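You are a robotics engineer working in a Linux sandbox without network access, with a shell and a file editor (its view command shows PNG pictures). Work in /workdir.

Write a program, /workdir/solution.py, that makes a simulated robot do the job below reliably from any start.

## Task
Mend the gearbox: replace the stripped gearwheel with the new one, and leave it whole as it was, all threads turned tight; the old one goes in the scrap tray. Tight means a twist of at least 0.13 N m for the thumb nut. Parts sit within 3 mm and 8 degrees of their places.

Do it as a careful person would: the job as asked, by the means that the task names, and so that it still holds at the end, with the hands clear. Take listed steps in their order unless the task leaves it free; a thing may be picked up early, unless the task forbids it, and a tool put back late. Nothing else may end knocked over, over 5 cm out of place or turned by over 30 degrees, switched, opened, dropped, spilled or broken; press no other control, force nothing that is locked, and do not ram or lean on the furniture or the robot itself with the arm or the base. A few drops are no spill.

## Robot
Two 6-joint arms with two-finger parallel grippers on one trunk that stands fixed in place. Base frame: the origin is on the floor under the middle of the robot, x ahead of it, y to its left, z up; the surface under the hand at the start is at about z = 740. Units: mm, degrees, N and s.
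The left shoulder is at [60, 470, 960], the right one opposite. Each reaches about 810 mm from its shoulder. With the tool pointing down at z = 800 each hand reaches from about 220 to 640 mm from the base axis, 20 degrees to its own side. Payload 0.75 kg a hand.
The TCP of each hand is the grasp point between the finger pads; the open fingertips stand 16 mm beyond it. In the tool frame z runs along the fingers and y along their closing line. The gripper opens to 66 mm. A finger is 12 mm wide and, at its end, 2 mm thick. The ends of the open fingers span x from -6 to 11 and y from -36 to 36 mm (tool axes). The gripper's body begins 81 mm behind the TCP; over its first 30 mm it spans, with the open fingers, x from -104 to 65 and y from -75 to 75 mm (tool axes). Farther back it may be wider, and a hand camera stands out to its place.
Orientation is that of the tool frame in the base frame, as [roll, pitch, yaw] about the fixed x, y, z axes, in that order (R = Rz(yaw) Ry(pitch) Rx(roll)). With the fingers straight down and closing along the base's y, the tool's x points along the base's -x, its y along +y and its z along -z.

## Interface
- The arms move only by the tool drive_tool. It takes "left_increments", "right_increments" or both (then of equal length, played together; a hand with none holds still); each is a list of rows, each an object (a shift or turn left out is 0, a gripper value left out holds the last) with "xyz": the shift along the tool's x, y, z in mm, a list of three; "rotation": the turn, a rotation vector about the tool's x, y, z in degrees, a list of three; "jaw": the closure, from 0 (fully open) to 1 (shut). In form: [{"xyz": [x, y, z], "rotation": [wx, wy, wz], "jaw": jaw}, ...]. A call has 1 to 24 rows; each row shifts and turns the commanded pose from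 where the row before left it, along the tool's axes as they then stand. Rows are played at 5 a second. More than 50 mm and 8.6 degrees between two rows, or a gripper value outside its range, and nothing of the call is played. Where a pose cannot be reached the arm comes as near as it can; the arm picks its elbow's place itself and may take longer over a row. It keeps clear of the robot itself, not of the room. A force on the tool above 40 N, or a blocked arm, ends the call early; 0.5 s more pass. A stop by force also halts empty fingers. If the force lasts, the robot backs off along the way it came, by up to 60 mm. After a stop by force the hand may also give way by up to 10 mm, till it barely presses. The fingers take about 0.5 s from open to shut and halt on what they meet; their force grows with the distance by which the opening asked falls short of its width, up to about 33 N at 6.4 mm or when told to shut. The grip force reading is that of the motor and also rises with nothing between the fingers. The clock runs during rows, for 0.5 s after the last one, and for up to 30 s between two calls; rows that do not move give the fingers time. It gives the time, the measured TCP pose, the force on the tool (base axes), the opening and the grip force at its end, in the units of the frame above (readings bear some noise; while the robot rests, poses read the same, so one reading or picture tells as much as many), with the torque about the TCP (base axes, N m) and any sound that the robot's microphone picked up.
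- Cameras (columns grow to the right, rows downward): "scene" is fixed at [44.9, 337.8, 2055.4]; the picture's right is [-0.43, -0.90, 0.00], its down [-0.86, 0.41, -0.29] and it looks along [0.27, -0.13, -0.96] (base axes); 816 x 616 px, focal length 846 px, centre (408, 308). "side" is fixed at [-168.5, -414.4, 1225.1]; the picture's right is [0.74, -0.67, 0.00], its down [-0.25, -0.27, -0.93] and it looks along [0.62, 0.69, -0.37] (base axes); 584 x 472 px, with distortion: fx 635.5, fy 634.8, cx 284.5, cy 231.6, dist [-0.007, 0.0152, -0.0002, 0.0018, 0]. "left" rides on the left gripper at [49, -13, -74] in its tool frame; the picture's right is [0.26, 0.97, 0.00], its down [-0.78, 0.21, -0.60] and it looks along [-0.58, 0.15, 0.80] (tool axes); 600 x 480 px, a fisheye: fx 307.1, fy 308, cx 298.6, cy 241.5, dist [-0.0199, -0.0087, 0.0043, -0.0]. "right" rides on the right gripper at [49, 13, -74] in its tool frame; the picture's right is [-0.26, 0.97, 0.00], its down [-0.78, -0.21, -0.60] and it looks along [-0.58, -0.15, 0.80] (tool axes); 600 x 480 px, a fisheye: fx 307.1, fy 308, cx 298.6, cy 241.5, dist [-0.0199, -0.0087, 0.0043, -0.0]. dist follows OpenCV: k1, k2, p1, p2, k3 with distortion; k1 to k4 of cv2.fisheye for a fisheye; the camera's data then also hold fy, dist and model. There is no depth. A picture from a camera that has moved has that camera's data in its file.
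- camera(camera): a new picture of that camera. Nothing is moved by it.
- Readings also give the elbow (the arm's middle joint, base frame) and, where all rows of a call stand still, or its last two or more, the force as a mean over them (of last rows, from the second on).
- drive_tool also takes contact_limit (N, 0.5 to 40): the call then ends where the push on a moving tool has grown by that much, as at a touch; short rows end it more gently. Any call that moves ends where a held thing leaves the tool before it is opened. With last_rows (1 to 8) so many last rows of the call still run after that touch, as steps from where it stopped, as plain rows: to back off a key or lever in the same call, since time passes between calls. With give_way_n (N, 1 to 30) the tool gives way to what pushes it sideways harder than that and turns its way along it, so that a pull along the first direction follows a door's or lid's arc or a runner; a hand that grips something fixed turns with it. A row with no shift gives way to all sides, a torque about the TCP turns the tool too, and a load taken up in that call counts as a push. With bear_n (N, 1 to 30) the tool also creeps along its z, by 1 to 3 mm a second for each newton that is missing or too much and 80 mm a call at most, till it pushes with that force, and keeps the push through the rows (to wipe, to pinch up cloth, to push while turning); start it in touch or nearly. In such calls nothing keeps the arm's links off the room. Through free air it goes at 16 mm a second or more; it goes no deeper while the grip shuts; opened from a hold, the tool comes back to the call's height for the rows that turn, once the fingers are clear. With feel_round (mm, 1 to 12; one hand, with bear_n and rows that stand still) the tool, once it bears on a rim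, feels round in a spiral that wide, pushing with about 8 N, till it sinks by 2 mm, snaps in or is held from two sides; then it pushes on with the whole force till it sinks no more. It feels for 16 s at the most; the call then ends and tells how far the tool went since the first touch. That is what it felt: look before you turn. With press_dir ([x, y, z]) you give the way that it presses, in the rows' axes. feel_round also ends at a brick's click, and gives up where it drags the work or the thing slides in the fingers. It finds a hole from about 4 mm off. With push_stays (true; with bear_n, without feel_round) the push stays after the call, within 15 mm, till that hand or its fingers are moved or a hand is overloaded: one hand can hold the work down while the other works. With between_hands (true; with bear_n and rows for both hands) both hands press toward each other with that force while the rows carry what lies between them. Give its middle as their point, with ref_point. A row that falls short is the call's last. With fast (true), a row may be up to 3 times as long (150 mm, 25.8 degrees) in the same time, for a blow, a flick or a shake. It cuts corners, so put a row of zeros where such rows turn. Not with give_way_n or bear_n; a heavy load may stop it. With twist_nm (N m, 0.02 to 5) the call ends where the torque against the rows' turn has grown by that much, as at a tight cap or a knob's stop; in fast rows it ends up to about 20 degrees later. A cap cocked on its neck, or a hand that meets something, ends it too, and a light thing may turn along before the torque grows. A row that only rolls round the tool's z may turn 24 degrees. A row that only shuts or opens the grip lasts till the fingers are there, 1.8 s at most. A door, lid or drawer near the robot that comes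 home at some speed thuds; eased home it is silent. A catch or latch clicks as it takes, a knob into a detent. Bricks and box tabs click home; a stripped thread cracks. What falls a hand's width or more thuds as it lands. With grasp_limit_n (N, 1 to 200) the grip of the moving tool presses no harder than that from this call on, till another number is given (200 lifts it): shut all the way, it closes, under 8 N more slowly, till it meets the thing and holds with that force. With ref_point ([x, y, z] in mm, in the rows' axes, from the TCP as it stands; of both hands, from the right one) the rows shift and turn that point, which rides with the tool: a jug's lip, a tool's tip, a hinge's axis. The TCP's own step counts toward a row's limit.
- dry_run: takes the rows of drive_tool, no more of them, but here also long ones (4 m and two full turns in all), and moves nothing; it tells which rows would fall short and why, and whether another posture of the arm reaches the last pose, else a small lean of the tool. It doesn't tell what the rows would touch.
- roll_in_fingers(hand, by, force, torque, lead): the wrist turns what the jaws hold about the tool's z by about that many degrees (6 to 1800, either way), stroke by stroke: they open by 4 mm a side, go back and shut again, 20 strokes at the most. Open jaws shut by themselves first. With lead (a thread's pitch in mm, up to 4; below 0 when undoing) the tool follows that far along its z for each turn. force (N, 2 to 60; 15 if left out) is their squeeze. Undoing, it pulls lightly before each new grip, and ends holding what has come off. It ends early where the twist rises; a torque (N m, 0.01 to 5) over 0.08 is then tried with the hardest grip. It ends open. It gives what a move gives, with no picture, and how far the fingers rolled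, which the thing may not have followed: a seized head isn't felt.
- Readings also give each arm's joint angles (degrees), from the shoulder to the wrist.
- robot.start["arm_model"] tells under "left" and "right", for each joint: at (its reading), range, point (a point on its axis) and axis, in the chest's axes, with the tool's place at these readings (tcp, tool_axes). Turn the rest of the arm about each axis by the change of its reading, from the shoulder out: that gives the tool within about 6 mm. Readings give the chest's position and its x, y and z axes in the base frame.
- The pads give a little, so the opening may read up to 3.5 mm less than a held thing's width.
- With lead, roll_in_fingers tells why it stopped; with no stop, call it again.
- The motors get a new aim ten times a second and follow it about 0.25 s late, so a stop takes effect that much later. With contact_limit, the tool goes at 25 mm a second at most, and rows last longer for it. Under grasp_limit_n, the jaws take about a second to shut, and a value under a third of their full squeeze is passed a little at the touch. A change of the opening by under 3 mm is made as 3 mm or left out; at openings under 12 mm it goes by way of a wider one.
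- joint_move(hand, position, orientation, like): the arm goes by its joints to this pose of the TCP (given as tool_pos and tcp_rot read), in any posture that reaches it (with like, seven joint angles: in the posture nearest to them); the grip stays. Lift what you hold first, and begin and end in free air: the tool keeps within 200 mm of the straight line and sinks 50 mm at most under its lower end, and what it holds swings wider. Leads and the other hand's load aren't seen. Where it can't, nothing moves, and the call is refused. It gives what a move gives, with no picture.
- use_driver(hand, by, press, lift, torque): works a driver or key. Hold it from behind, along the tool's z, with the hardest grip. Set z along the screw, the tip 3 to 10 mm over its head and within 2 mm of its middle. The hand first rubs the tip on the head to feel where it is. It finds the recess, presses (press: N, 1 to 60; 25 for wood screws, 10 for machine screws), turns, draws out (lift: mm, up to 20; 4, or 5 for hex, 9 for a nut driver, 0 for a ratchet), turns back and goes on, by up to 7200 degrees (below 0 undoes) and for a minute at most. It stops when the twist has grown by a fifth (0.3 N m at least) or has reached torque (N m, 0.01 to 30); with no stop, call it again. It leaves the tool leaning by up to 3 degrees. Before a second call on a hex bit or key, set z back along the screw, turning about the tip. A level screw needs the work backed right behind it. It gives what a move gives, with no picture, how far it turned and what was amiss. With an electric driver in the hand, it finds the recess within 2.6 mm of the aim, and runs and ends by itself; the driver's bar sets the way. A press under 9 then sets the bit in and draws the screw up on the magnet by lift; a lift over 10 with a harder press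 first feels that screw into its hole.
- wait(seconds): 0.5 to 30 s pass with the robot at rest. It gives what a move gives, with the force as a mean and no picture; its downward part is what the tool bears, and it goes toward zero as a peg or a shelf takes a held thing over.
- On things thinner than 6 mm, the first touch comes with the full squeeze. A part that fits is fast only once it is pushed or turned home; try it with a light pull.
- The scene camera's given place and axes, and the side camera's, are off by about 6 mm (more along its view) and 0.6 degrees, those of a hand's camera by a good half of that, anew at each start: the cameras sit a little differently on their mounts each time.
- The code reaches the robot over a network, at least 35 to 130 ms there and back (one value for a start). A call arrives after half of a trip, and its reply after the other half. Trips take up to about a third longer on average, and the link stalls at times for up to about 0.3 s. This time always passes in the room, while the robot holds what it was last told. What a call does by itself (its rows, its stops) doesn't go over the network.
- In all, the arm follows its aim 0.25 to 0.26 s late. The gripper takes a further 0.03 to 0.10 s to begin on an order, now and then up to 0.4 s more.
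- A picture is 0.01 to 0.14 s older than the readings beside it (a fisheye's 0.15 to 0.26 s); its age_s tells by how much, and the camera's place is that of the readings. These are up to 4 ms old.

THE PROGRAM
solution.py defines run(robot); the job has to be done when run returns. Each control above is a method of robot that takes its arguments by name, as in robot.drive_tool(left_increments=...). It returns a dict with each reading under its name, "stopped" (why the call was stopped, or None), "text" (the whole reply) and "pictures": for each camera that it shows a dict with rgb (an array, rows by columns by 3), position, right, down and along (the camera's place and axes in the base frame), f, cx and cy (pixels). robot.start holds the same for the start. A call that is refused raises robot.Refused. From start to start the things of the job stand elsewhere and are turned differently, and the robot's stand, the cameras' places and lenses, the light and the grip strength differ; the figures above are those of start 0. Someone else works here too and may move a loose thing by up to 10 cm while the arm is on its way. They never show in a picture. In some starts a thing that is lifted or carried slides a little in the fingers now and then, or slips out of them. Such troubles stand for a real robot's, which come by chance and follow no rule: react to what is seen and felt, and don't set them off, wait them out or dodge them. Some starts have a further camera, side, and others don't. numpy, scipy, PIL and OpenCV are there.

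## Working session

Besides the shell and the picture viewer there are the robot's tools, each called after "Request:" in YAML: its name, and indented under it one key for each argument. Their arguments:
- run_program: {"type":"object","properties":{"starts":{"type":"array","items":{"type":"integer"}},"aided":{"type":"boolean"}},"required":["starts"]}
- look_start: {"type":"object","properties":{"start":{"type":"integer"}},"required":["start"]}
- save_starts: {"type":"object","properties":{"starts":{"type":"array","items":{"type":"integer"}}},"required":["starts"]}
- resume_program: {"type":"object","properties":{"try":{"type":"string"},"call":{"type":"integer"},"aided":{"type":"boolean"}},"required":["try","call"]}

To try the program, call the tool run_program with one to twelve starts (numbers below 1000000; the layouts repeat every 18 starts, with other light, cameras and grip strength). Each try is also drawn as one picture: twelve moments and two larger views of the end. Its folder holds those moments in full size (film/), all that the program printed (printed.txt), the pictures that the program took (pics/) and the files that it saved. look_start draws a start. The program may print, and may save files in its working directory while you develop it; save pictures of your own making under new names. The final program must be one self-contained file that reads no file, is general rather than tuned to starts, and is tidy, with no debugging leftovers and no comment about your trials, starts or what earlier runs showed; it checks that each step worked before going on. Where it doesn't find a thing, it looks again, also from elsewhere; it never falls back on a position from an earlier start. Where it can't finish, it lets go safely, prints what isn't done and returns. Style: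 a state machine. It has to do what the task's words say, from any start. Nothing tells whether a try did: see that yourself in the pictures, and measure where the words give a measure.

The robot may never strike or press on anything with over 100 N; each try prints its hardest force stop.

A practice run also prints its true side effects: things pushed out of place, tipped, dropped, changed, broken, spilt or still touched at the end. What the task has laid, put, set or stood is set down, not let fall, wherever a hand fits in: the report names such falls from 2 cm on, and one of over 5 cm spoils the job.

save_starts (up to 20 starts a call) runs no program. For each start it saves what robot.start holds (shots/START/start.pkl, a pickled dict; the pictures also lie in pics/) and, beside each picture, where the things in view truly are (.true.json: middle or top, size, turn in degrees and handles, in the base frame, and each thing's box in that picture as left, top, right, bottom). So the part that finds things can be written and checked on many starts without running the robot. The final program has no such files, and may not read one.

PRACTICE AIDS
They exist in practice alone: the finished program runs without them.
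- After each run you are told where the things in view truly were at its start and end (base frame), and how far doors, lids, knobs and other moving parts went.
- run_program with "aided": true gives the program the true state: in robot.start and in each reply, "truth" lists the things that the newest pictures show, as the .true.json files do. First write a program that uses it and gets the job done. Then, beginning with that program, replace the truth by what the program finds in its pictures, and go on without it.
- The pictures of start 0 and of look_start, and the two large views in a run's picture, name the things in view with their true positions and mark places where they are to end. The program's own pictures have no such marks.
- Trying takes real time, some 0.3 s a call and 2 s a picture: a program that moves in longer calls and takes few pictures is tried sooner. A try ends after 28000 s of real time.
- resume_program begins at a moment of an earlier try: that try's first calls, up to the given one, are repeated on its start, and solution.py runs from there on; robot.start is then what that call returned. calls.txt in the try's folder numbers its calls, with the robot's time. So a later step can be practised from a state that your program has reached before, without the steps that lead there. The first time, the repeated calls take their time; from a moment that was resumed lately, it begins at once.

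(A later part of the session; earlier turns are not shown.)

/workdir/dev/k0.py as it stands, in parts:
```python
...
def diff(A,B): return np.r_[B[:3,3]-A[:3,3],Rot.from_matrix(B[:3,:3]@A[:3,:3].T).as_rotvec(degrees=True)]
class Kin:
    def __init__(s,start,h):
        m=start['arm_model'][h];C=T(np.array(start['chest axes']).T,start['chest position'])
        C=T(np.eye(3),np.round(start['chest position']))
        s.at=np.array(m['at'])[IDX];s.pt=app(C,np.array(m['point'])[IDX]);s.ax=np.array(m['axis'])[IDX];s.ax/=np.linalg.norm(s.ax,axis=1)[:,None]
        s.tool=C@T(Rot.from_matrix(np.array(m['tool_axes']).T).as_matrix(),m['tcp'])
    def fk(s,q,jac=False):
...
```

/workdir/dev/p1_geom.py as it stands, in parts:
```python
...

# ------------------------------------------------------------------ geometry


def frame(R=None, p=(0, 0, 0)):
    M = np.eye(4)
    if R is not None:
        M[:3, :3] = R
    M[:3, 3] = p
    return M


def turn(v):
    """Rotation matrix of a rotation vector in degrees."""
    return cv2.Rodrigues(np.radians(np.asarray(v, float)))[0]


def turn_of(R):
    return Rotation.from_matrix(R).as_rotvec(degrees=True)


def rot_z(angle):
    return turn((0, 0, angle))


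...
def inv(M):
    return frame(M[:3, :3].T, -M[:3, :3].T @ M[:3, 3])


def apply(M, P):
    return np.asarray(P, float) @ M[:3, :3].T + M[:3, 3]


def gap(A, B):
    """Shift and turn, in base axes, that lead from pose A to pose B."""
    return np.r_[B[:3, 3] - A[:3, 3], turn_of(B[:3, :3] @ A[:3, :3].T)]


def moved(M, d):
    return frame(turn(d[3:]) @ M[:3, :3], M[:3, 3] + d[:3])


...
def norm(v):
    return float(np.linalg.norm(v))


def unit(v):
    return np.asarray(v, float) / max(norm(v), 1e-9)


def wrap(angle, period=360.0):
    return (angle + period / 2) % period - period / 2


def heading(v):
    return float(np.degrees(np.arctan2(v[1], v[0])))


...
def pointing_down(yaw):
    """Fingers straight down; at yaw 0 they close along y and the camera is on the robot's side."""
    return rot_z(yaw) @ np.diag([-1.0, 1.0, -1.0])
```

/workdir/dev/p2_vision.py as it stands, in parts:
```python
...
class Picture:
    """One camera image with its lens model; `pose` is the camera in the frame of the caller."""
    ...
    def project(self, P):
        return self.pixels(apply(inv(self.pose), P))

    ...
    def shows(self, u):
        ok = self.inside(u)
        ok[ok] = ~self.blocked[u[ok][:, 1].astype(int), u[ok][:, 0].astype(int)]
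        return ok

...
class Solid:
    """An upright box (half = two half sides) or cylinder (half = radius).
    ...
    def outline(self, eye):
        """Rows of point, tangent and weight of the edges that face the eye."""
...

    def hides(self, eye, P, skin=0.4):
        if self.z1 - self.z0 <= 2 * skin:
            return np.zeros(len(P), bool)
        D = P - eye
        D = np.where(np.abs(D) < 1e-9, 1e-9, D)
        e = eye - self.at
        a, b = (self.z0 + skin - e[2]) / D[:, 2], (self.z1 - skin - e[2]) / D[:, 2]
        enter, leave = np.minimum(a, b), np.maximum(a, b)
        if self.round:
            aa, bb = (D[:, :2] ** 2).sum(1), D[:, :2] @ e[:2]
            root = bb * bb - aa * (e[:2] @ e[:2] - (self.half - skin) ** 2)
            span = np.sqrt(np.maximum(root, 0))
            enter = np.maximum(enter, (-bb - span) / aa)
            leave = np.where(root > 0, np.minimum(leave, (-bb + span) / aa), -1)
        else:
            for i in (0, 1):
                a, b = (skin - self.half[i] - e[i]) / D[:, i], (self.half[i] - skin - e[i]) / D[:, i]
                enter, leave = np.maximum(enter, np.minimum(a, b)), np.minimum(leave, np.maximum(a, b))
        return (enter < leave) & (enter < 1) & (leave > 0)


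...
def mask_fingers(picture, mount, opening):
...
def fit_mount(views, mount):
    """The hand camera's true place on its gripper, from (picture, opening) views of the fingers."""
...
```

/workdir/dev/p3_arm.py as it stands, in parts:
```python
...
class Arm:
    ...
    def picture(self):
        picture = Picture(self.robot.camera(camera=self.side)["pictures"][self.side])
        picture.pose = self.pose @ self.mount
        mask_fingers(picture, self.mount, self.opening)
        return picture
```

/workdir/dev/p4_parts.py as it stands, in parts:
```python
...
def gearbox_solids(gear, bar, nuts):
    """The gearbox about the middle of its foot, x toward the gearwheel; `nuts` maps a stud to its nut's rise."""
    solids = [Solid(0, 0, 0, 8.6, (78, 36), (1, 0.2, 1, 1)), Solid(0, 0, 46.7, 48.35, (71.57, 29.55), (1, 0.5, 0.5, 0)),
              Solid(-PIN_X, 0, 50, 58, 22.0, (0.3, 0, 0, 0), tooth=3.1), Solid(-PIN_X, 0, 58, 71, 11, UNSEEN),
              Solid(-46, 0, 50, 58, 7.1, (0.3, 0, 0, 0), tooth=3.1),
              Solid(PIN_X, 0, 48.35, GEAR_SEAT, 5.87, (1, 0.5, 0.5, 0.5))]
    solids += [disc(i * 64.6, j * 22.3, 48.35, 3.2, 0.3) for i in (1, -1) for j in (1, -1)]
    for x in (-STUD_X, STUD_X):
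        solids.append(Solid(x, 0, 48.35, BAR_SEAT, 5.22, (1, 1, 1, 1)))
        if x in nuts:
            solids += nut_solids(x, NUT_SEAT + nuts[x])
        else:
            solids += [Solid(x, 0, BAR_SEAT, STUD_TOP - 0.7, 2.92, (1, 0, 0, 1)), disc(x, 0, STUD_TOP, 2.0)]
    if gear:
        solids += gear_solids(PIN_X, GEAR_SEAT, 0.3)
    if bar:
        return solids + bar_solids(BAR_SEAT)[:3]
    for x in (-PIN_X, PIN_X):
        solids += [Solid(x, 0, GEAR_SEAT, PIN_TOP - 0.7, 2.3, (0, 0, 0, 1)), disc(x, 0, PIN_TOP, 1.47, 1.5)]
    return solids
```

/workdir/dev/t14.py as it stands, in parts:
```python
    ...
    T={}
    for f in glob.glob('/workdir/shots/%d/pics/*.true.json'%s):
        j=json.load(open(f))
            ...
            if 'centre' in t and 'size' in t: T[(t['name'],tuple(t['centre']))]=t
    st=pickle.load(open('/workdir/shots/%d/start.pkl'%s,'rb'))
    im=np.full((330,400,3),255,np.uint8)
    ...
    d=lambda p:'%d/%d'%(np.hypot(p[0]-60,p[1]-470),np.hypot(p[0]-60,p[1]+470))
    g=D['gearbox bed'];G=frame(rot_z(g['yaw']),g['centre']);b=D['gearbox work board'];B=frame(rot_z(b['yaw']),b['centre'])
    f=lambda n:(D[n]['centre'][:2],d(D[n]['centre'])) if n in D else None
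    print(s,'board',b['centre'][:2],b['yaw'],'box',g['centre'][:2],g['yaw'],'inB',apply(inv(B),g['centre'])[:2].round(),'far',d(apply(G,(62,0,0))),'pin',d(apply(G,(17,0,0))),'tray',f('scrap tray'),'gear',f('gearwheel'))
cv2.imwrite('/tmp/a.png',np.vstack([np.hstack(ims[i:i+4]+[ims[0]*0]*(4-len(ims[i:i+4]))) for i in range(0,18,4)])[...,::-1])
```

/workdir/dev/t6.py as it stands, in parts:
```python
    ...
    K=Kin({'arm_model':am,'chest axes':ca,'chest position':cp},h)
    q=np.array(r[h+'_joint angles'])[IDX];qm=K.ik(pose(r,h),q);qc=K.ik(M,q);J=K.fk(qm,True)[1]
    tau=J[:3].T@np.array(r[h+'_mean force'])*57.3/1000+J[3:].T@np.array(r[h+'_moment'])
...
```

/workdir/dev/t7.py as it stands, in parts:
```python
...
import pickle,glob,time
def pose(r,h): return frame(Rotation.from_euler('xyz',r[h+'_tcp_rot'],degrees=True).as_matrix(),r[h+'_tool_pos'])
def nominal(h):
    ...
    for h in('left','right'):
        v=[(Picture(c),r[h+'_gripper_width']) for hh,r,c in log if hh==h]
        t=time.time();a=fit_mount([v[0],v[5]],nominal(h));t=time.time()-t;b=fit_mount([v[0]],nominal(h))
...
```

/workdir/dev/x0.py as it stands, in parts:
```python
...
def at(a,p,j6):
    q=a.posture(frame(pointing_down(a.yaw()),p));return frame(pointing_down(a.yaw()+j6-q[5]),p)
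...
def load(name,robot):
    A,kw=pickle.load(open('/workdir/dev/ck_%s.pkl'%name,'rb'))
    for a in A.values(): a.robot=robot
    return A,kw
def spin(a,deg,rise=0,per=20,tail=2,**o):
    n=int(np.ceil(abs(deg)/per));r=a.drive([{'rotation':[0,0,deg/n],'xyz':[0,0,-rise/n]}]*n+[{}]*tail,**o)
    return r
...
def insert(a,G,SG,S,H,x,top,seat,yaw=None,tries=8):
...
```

View /tmp/a.png

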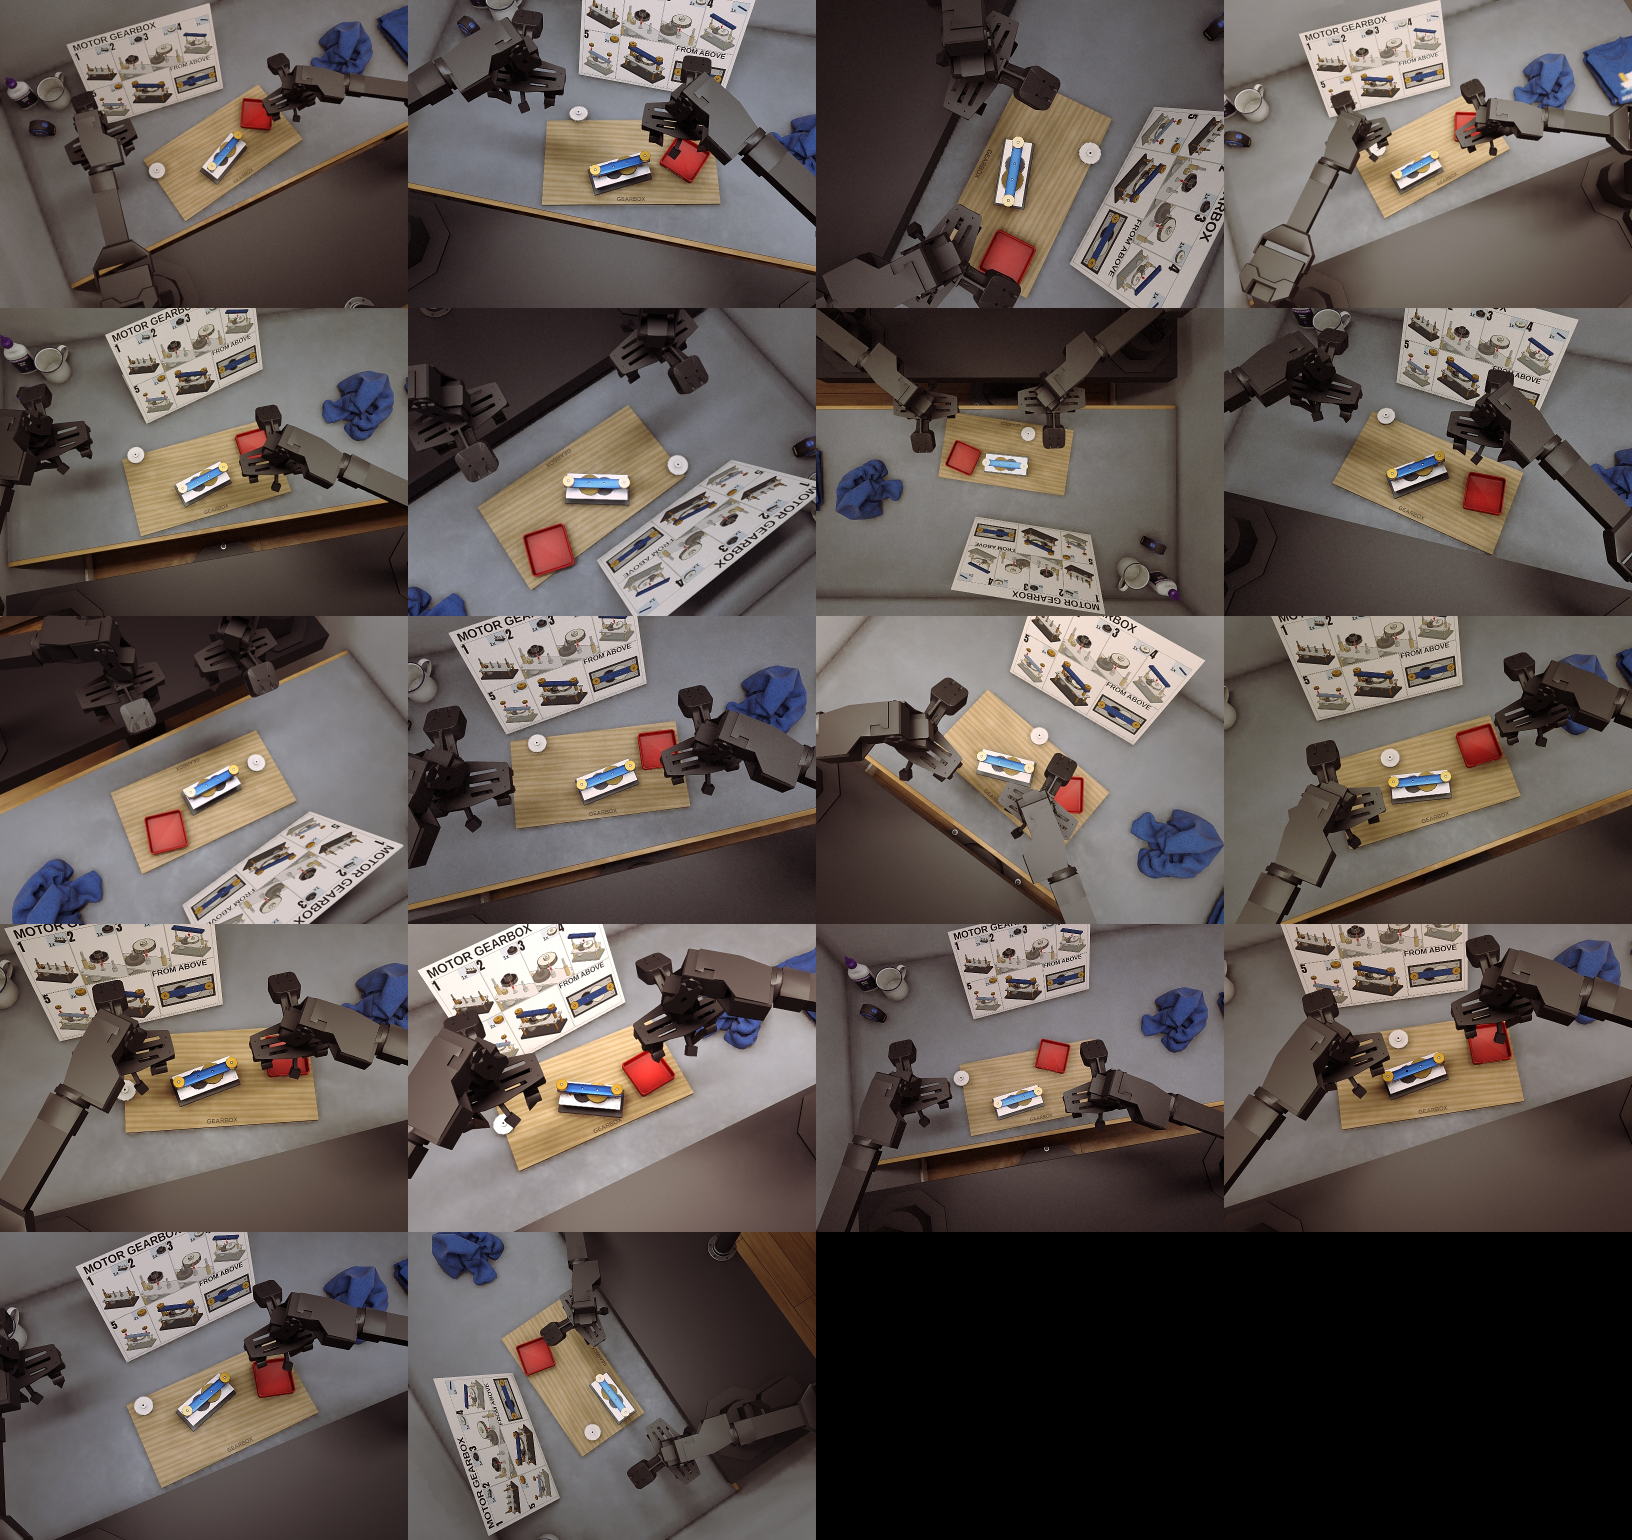

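```bash
cd /workdir/dev; cat > p5_find.py <<'E'
from p4_parts import *
from dataclasses import dataclass
# ------------------------------------------------------------------ finding things by colour and shape

BLUE, RED, YELLOW, WHITE = (-1, 0, 1), (1, -1, 0), (0, 1, -1), (0, 0, 1)


@dataclass
class Look:
    """How a thing stands out from above: its size and height, a hue (weights of log colours) and how much."""
    half: object
    top: float
    hue: tuple
    contrast: float
    cell: float
    symmetry: float = 0.0

    def probes(self):
        """Pairs of points just inside and outside the outline."""
        rim = Solid(0, 0, 0, 0, self.half).rim
        rim = rim[np.linspace(0, len(rim) - 1, 36).astype(int)]
        outward = rim[:, [4, 3, 5]] * (1, -1, 0) * np.resize((1.3, 3.0), 36)[:, None] * self.cell
        return np.stack([rim[:, :3] - outward, rim[:, :3] + outward], 1)


BOARD_LOOK = Look((230, 120), 0, YELLOW, 0.25, 4.0, 180)
TRAY_LOOK = Look((50, 50), 20, RED, 0.4, 3.0, 90)
GEARBOX_LOOK = Look((49, 11), 87, BLUE, 0.35, 2.0, 180)
BAR_LOOK = Look((73, 11), 10, BLUE, 0.35, 2.0, 180)
NEW_GEAR_LOOK = Look(24.5, 9, WHITE, 0.3, 2.0)
OLD_GEAR_LOOK = Look(24.5, 9, YELLOW, 0.3, 2.0)
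NUT_LOOK = Look(13.0, 11, YELLOW, 0.3, 1.5)


def log_colours(picture, points):
    """Log colours at points of the room; NaN where the picture does not show them."""
    u = picture.project(points).astype(np.float32)
    colours = np.log(cv2.remap(picture.soft, u[..., 0], u[..., 1], cv2.INTER_LINEAR) ** 2 + 0.03)
    colours[~picture.shows(u)] = np.nan
    return colours


def level_grid(centre, cells, cell, height):
    steps = np.arange(-cells, cells + 1) * cell
    x, y = np.meshgrid(centre[0] + steps, centre[1] + steps, indexing="ij")
    return np.stack([x, y, np.full_like(x, height)], -1)


def find_shapes(picture, look, centre, radius, floor, least=0.45):
    """(score, pose) of the places within `radius` where the thing may stand, the likeliest first."""
    probes = look.probes() / look.cell
    cells, border = int(radius / look.cell), int(np.linalg.norm(probes, axis=2).max()) + 2
    hue = log_colours(picture, level_grid(centre, cells + border, look.cell, floor + look.top)) @ look.hue
    hue = (hue / look.contrast).astype(np.float32)
    size = 2 * cells + 1
    step = np.degrees(1.5 / border)
    yaws = np.arange(0, look.symmetry, step) if look.symmetry else np.zeros(1)
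    best, best_yaw = np.zeros((size, size), np.float32), np.zeros((size, size))
    for yaw in yaws:
        score = np.zeros_like(best)
        for (i, j, _), (k, m, _) in np.round(probes @ rot_z(yaw).T).astype(int) + border:
            contrast = hue[i:i + size, j:j + size] - hue[k:k + size, m:m + size]
            score += np.clip(cv2.patchNaNs(contrast, 0.2), -0.5, 1)
        score = cv2.GaussianBlur(score / len(probes), (0, 0), 0.8)
        best_yaw[score > best] = yaw
        best = np.maximum(best, score)
    places = level_grid(centre, cells, look.cell, floor)
    peaks = (best >= cv2.dilate(best, np.ones((15, 15)))) & (best > least) \
        & (np.linalg.norm(places[..., :2] - centre[:2], axis=2) < radius)
    found = [(float(best[i, j]), frame(rot_z(best_yaw[i, j]), places[i, j])) for i, j in np.argwhere(peaks)]
    return sorted(found, key=lambda f: -f[0])
E
cat > t15.py <<'E'
from p5_find import *
import pickle,json,time,glob
np.set_printoptions(precision=2,suppress=True,linewidth=200)
for s in range(18):
    st=pickle.load(open('/workdir/shots/%d/start.pkl'%s,'rb'));p=Picture(st['pictures']['scene'])
    T={}
    for f in glob.glob('/workdir/shots/%d/pics/*.true.json'%s):
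        j=json.load(open(f))
        for t in (j if isinstance(j,list) else j['things']): T[t['name']]=t
    t0=time.time();c=find_shapes(p,BOARD_LOOK,np.array([450,0.]),400,749);out=[]
    def rep(c,n,per):
        if not c: return n[:6]+' none'
        M=c[0][1];t=T[n];return '%s %.2f %s %.0f |%s'%(n[:9],c[0][0],(M[:2,3]-t['centre'][:2]).round(),wrap(heading(M[:3,0])-t['yaw'],per) if per else 0,'%.2f'%c[1][0] if len(c)>1 else '')
    out.append(rep(c,'gearbox work board',180));B=c[0][1][:3,3]
    out.append(rep(find_shapes(p,GEARBOX_LOOK,B,220,749),'gearbox bed',180))
    out.append(rep(find_shapes(p,TRAY_LOOK,B,350,749),'scrap tray',90))
    out.append(rep(find_shapes(p,NEW_GEAR_LOOK,B,350,749),'gearwheel',0))
    print(s,'  '.join(out),'%.1fs'%(time.time()-t0))
E
python t15.py
```

```text
0 gearbox w 0.75 [ 6. -7.] 1 |0.49  gearbox b 0.95 [ 7. -8.] 1 |0.59  scrap tra 0.73 [ 6. -5.] -5 |  gearwheel 0.95 [ 8. -3.] 0 |0.69 0.7s
1 gearbox w 0.74 [  5. -20.] -1 |  gearbox b 0.94 [  5. -19.] 1 |0.51  scrap tra 0.86 [  2. -17.] -0 |  gearwheel 0.91 [  5. -20.] 0 |0.60 0.7s
2 gearbox w 0.55 [9. 3.] -1 |  gearbox b 0.94 [5. 0.] -1 |0.53  scrap tra 0.82 [6. 4.] 1 |  gearwheel 0.94 [10.  1.] 0 |0.63 0.8s
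3 gearbox w 0.59 [ 7. 14.] -1 |  gearbox b 0.94 [ 7. 10.] -0 |0.48  scrap  none  gearwheel 0.75 [ 4. 13.] 0 |0.63 0.7s
4 gearbox w 0.69 [7. 8.] 0 |  gearbox b 0.95 [8. 5.] 1 |0.68  scrap tra 0.48 [ 7. 11.] -4 |0.46  gearwheel 0.96 [10.  6.] 0 |0.68 0.8s
5 gearbox w 0.86 [ 0. -6.] -0 |  gearbox b 0.91 [-2. -8.] 1 |0.56  scrap tra 0.92 [-1. -6.] 1 |  gearwheel 0.96 [-3. -6.] 0 |0.58 0.8s
6 gearbox w 0.81 [ -4. -12.] -1 |  gearbox b 0.93 [ -2. -11.] -1 |0.72  scrap tra 0.92 [ -2. -11.] 1 |  gearwheel 0.97 [ -4. -10.] 0 |0.72 0.7s
7 gearbox w 0.87 [-6. -2.] 1 |0.47  gearbox b 0.94 [-5.  1.] 2 |0.54  scrap tra 0.97 [-4.  2.] 1 |  gearwheel 0.96 [-7.  0.] 0 |0.66 0.8s
8 gearbox w 0.92 [-12.   4.] -1 |  gearbox b 0.94 [-9.  5.] 1 |0.62  scrap tra 0.95 [-12.   5.] 0 |  gearwheel 0.96 [-12.   7.] 0 |0.57 0.8s
9 gearbox w 0.76 [-16.  -6.] -1 |  gearbox b 0.92 [-14.  -5.] -1 |0.58  scrap tra 0.73 [-15.  -6.] 2 |0.47  gearwheel 0.95 [-14.  -4.] 0 |0.60 0.7s
10 gearbox w 0.65 [-1. 13.] -0 |  gearbox b 0.92 [ 0. 10.] 1 |0.58  scrap tra 0.47 [ 15. -23.] -37 |0.45  gearwheel 0.95 [-1. 12.] 0 |0.70 0.8s
11 gearbox w 0.62 [-2. -3.] 0 |  gearbox b 0.94 [-1.  4.] -2 |0.64  scrap tra 0.94 [-3.  5.] -1 |  gearwheel 0.96 [0. 4.] 0 |0.64 0.7s
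12 gearbox w 0.58 [-15.   2.] -0 |  gearbox b 0.94 [-16.   1.] -2 |0.66  scrap  none  gearwheel 0.66 [ -41. -379.] 0 |0.61 0.8s
13 gearbox w 0.67 [-15.   3.] 1 |  gearbox b 0.95 [-16.   4.] -3 |0.67  scrap tra 0.81 [-16.   5.] 0 |  gearwheel 0.73 [-16.   5.] 0 |0.67 0.8s
14 gearbox w 0.55 [-2.  7.] 1 |  gearbox b 0.93 [-2.  6.] -0 |0.71  scrap tra 0.96 [-5.  9.] -0 |  gearwheel 0.96 [-4.  4.] 0 |0.66 0.7s
15 gearbox w 0.62 [14.  1.] -0 |  gearbox b 0.94 [14.  3.] -1 |0.64  scrap tra 0.80 [16.  5.] -1 |  gearwheel 0.97 [16.  4.] 0 |0.66 0.8s
16 gearbox w 0.75 [-7.  7.] -1 |  gearbox b 0.95 [-5.  5.] -0 |0.58  scrap tra 0.79 [-7.  9.] 0 |  gearwheel 0.97 [-4.  3.] 0 |0.59 0.8s
17 gearbox w 0.81 [ 3. 17.] 0 |  gearbox b 0.94 [ 4. 14.] 1 |0.57  scrap tra 0.91 [ 4. 19.] 2 |  gearwheel 0.97 [ 4. 16.] 0 |0.57 0.8s
```

```bash
cd /workdir/dev; mkdir -p old; cp p*.py x0.py old/; cat > p3_arm.py <<'E'
from p2_vision import *
import itertools
# ------------------------------------------------------------------ arms

JOINTS = [0, 1, 3, 4, 5, 6]
ROLL_RANGE = 174.0
FULL_OPENING = 66.0
EASY_SPAN = 575.0  # from shoulder to wrist; an arm that is stretched farther steers badly
# Degrees by which a joint's command must lead it before it moves down (first row) or up (second row).
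BREAKAWAY = np.array([[-0.11, -1.85, -0.8, -0.17, -0.17, -0.15],
                      [0.11, -0.35, -0.25, 0.17, 0.17, 0.15]])
LANDING_SCATTER = np.array([0.07, 0.17, 0.17, 0.1, 0.14, 0.1])
OFFSET_SPREAD = np.array([0.3, 0.5, 0.5, 2.0, 2.0, 0.1])
TOLERANCE = np.array([0.6, 0.6, 1.4, 0.8, 0.8, 1.5])


class Trouble(Exception):
    """A step has not worked."""


def row_between(A, B):
    step = inv(A) @ B
    return {"xyz": step[:3, 3].tolist(), "rotation": turn_of(step[:3, :3]).tolist()}


def jaw_for(opening):
    return float(np.clip(1 - opening / FULL_OPENING, 0, 1))


def designed_mount(side):
    """The hand camera in its tool's frame."""
    mirror = 1 if side == "left" else -1
    along, right = unit((-0.5765, 0.153 * mirror, 0.8025)), np.array((0.2565 * mirror, 0.9665, 0))
    right = unit(right - along * (right @ along))
    return frame(np.stack([right, np.cross(along, right), along], 1), (48.3, -12.85 * mirror, -74.05))


class Arm:
    """One arm. Its joints are soft and stick, so it is steered joint by joint around their friction."""

    def __init__(self, robot, side):
        self.robot, self.side = robot, side
        model = robot.start["arm_model"][side]
        chest = np.array(robot.start["chest position"], float)
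        self.zero = np.array(model["at"], float)[JOINTS]
        self.points = np.array(model["point"], float)[JOINTS] + chest
        self.axes = np.array([unit(a) for a in np.array(model["axis"], float)[JOINTS]])
        self.tool = frame(Rotation.from_matrix(np.array(model["tool_axes"]).T).as_matrix(), chest + model["tcp"])
        self.shoulder = self.points[1]
        self.hand_length = (self.tool[:3, 3] - self.points[4]) @ self.tool[:3, 2]
        self.mount = designed_mount(side)
        self.breakaway = BREAKAWAY.copy()
        self.offsets = np.zeros(6)
        self.load = None
        self.take(robot.start)
        self.aim = self.read

    def take(self, reply):
        key = self.side + "_"
        self.reply = reply
        self.read = frame(Rotation.from_euler("xyz", reply[key + "tcp_rot"], degrees=True).as_matrix(),
                          reply[key + "tool_pos"])
        self.joints = self.solve(self.read, np.array(reply[key + "joint angles"], float)[JOINTS])
        self.opening = float(reply[key + "gripper_width"])
        self.torque = float(np.array(reply[key + "moment"]) @ -self.read[:3, 2])

    def forward(self, q):
        """The tool's pose at these joint angles, and its Jacobian."""
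        M, axes, points = np.eye(4), [], []
        for axis, point, angle in zip(self.axes, self.points, q - self.zero):
            axes.append(M[:3, :3] @ axis)
            points.append(apply(M, point))
            R = turn(axis * angle)
            M = M @ frame(R, point - R @ point)
        M = M @ self.tool
        axes = np.array(axes)
        return M, np.vstack([np.radians(np.cross(axes, M[:3, 3] - np.array(points))).T, axes.T])

    def solve(self, goal, q):
        q = np.array(q, float)
        for _ in range(40):
            M, J = self.forward(q)
            d = gap(M, goal)
            if np.abs(d).max() < 0.01:
                break
            step = np.linalg.solve(J.T @ J + 0.003 * np.eye(6), J.T @ d)
            q += step * min(1.0, 15 / np.abs(step).max())
            q[2] = max(q[2], 6.0)
        return q

    def posture(self, goal):
        """Joint readings for a true pose of the tool."""
        q = self.solve(goal, self.joints + self.offsets) - self.offsets
        q[5] = np.clip(wrap(q[5]), -ROLL_RANGE, ROLL_RANGE)
        return q

    @property
    def pose(self):
        """Where the tool truly is, as far as the pictures have told."""
        return self.forward(self.joints + self.offsets)[0]

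    def correct(self, seen):
        """Sets the joints' offsets so that the tool has the height and the lean at which it was seen."""
        for _ in range(3):
            M, J = self.forward(self.joints + self.offsets)
            K = J[2:5] * OFFSET_SPREAD
            self.offsets += OFFSET_SPREAD * (K.T @ np.linalg.solve(K @ K.T, gap(M, seen)[2:5]))

    def reach(self, point):
        return norm((np.asarray(point) - self.shoulder)[:2])

    def bearing(self, point):
        return heading(np.asarray(point) - self.shoulder)

    def span(self, pose):
        return norm(apply(pose, (0, 0, -self.hand_length)) - self.shoulder)

    def sync(self):
        """Gives the arm a fresh command where it stands, so that its aim is known."""
        self.aim = self.command(self.joints, 0)
        angles = Rotation.from_matrix(self.aim[:3, :3]).as_euler("xyz", degrees=True)
        self.take(self.robot.joint_move(hand=self.side, position=self.aim[:3, 3].tolist(), orientation=angles.tolist(),
                                        like=np.insert(self.joints, 2, 0.0).tolist()))

    def drive(self, rows, **options):
        for first in range(0, len(rows), 24):
            part = rows[first:first + 24]
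            self.take(self.robot.drive_tool(**{self.side + "_increments": part}, **options))
            for row in part:
                self.aim = self.aim @ frame(turn(row.get("rotation", (0, 0, 0))), row.get("xyz", (0, 0, 0)))
            stopped = self.reply["stopped"]
            if stopped:
                self.sync()
                raise Trouble(f"the {self.side} arm was stopped: {stopped}")

    def command(self, q, way):
        """The aim that holds the joints at q, each about to move down (way -1), up (1) or neither (0)."""
        lead = self.breakaway.mean(0) + way * np.diff(self.breakaway, axis=0)[0] / 2
        lead[1] *= max(0.5, self.reach(self.forward(q)[0][:3, 3]) / 500)
        return self.forward(q + lead)[0]

    def path(self, q, step):
        """Joint angles along the straight way to posture q."""
        A, B = self.read, self.forward(q)[0]
        change = q - self.joints
        roll = (change[5] - change[0]) * self.axes[0, 2]
        swing = turn_of(B[:3, :3] @ (A[:3, :3] @ rot_z(roll)).T)
        way = B[:3, 3] - A[:3, 3]
        count = int(max(1, np.ceil(norm(way) / step), np.ceil((abs(roll) + norm(swing)) / 7)))
        postures = [self.joints]
        for t in np.arange(1, count) / count:
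            postures.append(self.solve(frame(turn(swing * t) @ A[:3, :3] @ rot_z(roll * t), A[:3, 3] + way * t),
                                       postures[-1]))
        return postures + [q]

    def go(self, q, step=30.0, opening=None, learn=True):
        """Leads each joint past its friction to q, then eases the command so that nothing creeps."""
        before = self.joints
        postures = self.path(q, step)
        ways = np.clip(np.diff(postures, axis=0) / 0.02, -1, 1)
        aims = [self.command(p, way) for p, way in zip(postures[1:], ways)]
        if len(ways) > 1:
            aims.insert(0, self.command(before, ways[0]))
        aims += [aims[-1], aims[-1], self.command(q, 0)]
        rows = [row for A, B in zip([self.aim] + aims, aims) for row in rows_between(A, B)]
        if opening is not None:
            rows[0]["jaw"] = jaw_for(opening)
        self.drive(rows)
        if learn and np.abs(q - before)[:5].max() < 4:
            for j in np.flatnonzero(np.abs(ways[-1]) == 1):
                self.breakaway[int(ways[-1][j] > 0), j] += np.clip(0.35 * (q - self.joints)[j], -0.15, 0.15)

    def move(self, goal, **options):
        self.go(self.posture(goal), **options)

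    def settle(self, goal, loose=1.0, tries=6, drift=(0, 0, 0)):
        """Trims the pose with as few joints as will do, since every joint that moves lands a little off.

        Before a dip, `drift` is the dip's sideways shift for each mm of height: an error along it does no harm.
        """
        weigh = np.eye(6)
        weigh[:2, 2] = -np.asarray(drift)[:2]
        weigh /= TOLERANCE[:, None]
        for attempt in range(tries + 1):
            d = weigh @ gap(self.pose, goal)
            if max(norm(d[:2]) / loose, abs(d[2]) / max(loose, 1), norm(d[3:5]) / 1.5, abs(d[5])) < 1.2:
                return True
            if attempt == tries:
                return False
            if np.abs(d).max() > 8:
                self.move(goal, step=10)
                continue
            J = weigh @ self.forward(self.joints + self.offsets)[1]
            choices = []
            for used in itertools.product((0, 1), repeat=6):
                K = J * used
                change = np.linalg.solve(K.T @ K + 0.05 * np.eye(6), K.T @ d)
                choices.append((norm(d - K @ change) ** 2 + norm(K * LANDING_SCATTER) ** 2, used, change))
            self.go(self.joints + min(choices[1:])[2])

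    def drift(self, point):
        """How a point that rides with the tool moves for each mm that the shoulder alone raises it."""
        axis = rot_z(self.axes[0, 2] * (self.joints - self.zero)[0]) @ self.axes[1]
        way = np.cross(axis, point - self.shoulder)
        return way / way[2]

    def dip(self, depth):
        """Lowers the tool with the shoulder alone, so that no other joint adds its scatter."""
        q = self.joints.copy()
        q[1] -= depth / self.forward(q)[1][2, 1]
        self.go(q, step=3.0, learn=False)

    def spin(self, angle, rise=0.0):
        """Rolls the tool about its own axis, clockwise as seen from the wrist."""
        count = int(np.ceil(abs(angle) / 21))
        rows = [{"rotation": [0, 0, angle / count]} for _ in range(count)]
        self.drive(([{"xyz": [0, 0, -rise]}] if rise else []) + rows + [{}])

    def open(self, opening):
        self.drive([{"jaw": jaw_for(opening)}, {}])

    def shut(self, force):
        self.drive([{"jaw": 1.0}, {}], grasp_limit_n=force)

    def picture(self):
        picture = Picture(self.robot.camera(camera=self.side)["pictures"][self.side])
        picture.pose = self.pose @ self.mount
        mask_fingers(picture, self.mount, self.opening)
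        return picture

    def calibrate(self):
        """Measures how the camera sits on its mount, by the fingers at two openings."""
        views = []
        for opening in (30, FULL_OPENING):
            self.open(opening)
            self.drive([{}, {}])
            views.append((Picture(self.robot.camera(camera=self.side)["pictures"][self.side]), self.opening))
        self.mount, score = fit_mount(views, designed_mount(self.side))
        note("mount", self.side, score, gap(designed_mount(self.side), self.mount))
        return score
E
python - <<'E'
s=open('/workdir/dev/p3_arm.py').read()
s=s.replace('''def row_between(A, B):
    step = inv(A) @ B
    return {"xyz": step[:3, 3].tolist(), "rotation": turn_of(step[:3, :3]).tolist()}
''','''def rows_between(A, B):
    """The fewest rows of drive_tool that lead from pose A to pose B."""
    d = gap(A, B)
    count = int(max(norm(d[:3]) / 48, norm(d[3:]) / 8.4)) + 1
    steps = [inv(moved(A, d * k / count)) @ moved(A, d * (k + 1) / count) for k in range(count)]
    return [{"xyz": step[:3, 3].tolist(), "rotation": turn_of(step[:3, :3]).tolist()} for step in steps]
''')
open('/workdir/dev/p3_arm.py','w').write(s)
s=open('/workdir/dev/p1_geom.py').read()
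s=s.replace('''# ------------------------------------------------------------------ geometry
''','''from devlog import note, snap
# ------------------------------------------------------------------ geometry
''')
s=s.rstrip()+'''


def yaw_of(tool):
    return heading(tool[:3, 1]) - 90


def levelled(M, height=None):
    return frame(rot_z(heading(M[:3, 0])), (M[0, 3], M[1, 3], M[2, 3] if height is None else height))
'''
open('/workdir/dev/p1_geom.py','w').write(s)
s=open('/workdir/dev/p2_vision.py').read()
s=s.replace('''    def hides(self, eye, P, skin=0.4):''','''    def distance(self, P):
        """How far points lie beside or above it."""
        d = P[:, :2] - self.at[:2]
        beside = np.linalg.norm(d, axis=1) - self.half if self.round else (np.abs(d) - self.half).max(1)
        return np.maximum(beside, P[:, 2] - self.z1)

    def hides(self, eye, P, skin=0.4):''')
open('/workdir/dev/p2_vision.py','w').write(s)
E
cat > devlog.py <<'E'
import numpy as np,pickle,os
np.set_printoptions(precision=2,suppress=True,linewidth=200)
STATE=dict(n=0,on=True,keep=True)
def note(*a):
    if STATE['on']: print('   ',*['%.2f'%x if isinstance(x,(float,np.floating)) else x for x in a])
def snap(tag,picture,arm=None,**kw):
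    if not STATE['keep']: return
    import cv2
    STATE['n']+=1;os.makedirs('shots',exist_ok=True);p=picture
    d=dict(tag=tag,png=cv2.imencode('.png',p.rgb)[1],focal=p.focal,centre=p.centre,dist=p.dist,fisheye=p.fisheye,pose=p.pose,**kw)
    if arm is not None: d.update(mount=arm.mount,opening=arm.opening,read=arm.read,joints=arm.joints,offsets=arm.offsets.copy(),side=arm.side)
    pickle.dump(d,open('shots/%03d_%s.pkl'%(STATE['n'],tag),'wb'))
E
python - <<'E'
import sys;sys.path.insert(0,'/workdir/dev')
from p5_find import *
import pickle,types
r=types.SimpleNamespace(start=pickle.load(open('/workdir/shots/0/start.pkl','rb')))
for h in('left','right'):
    a=Arm(r,h);print(a.hand_length,a.shoulder,a.axes[0],a.span(a.read),a.span(a.forward(np.array([0,60,6,0,90,0.]))[0]),a.span(a.forward(np.array([0,60,30,0,90,0.]))[0]),a.span(a.forward(np.array([0,60,40,0,90,0.]))[0]), yaw_of(frame(pointing_down(33)@turn((0,-20,0)))),(pointing_down(0)@turn((0,-20,0)))[:,2])
    q=a.posture(frame(pointing_down(150),(400,0,900)));P=a.path(q,30);print(q,np.abs(np.diff(P,axis=0)).max(0))
E
```

```text
199.718921685494 [ 60.  470.1 960. ] [ 0.  0. -1.] 478.4507824188915 605.1381417163401 597.6547054874997 586.7693947658106 33.000000000000014 [ 0.34  0.   -0.94]
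[  54.12   55.31   31.24   -0.02   93.39 -155.93] [2.17 4.85 8.1  0.03 3.23 6.  ]
199.72344877676753 [  60.  -469.9  960. ] [0. 0. 1.] 553.3841033817262 605.1592229031464 597.677975379387 586.7932950858999 33.000000000000014 [ 0.34  0.   -0.94]
[ 54.11  55.34  31.19  -0.05  93.46 -95.94] [0.06 1.59 2.39 0.01 0.76 6.86]
```

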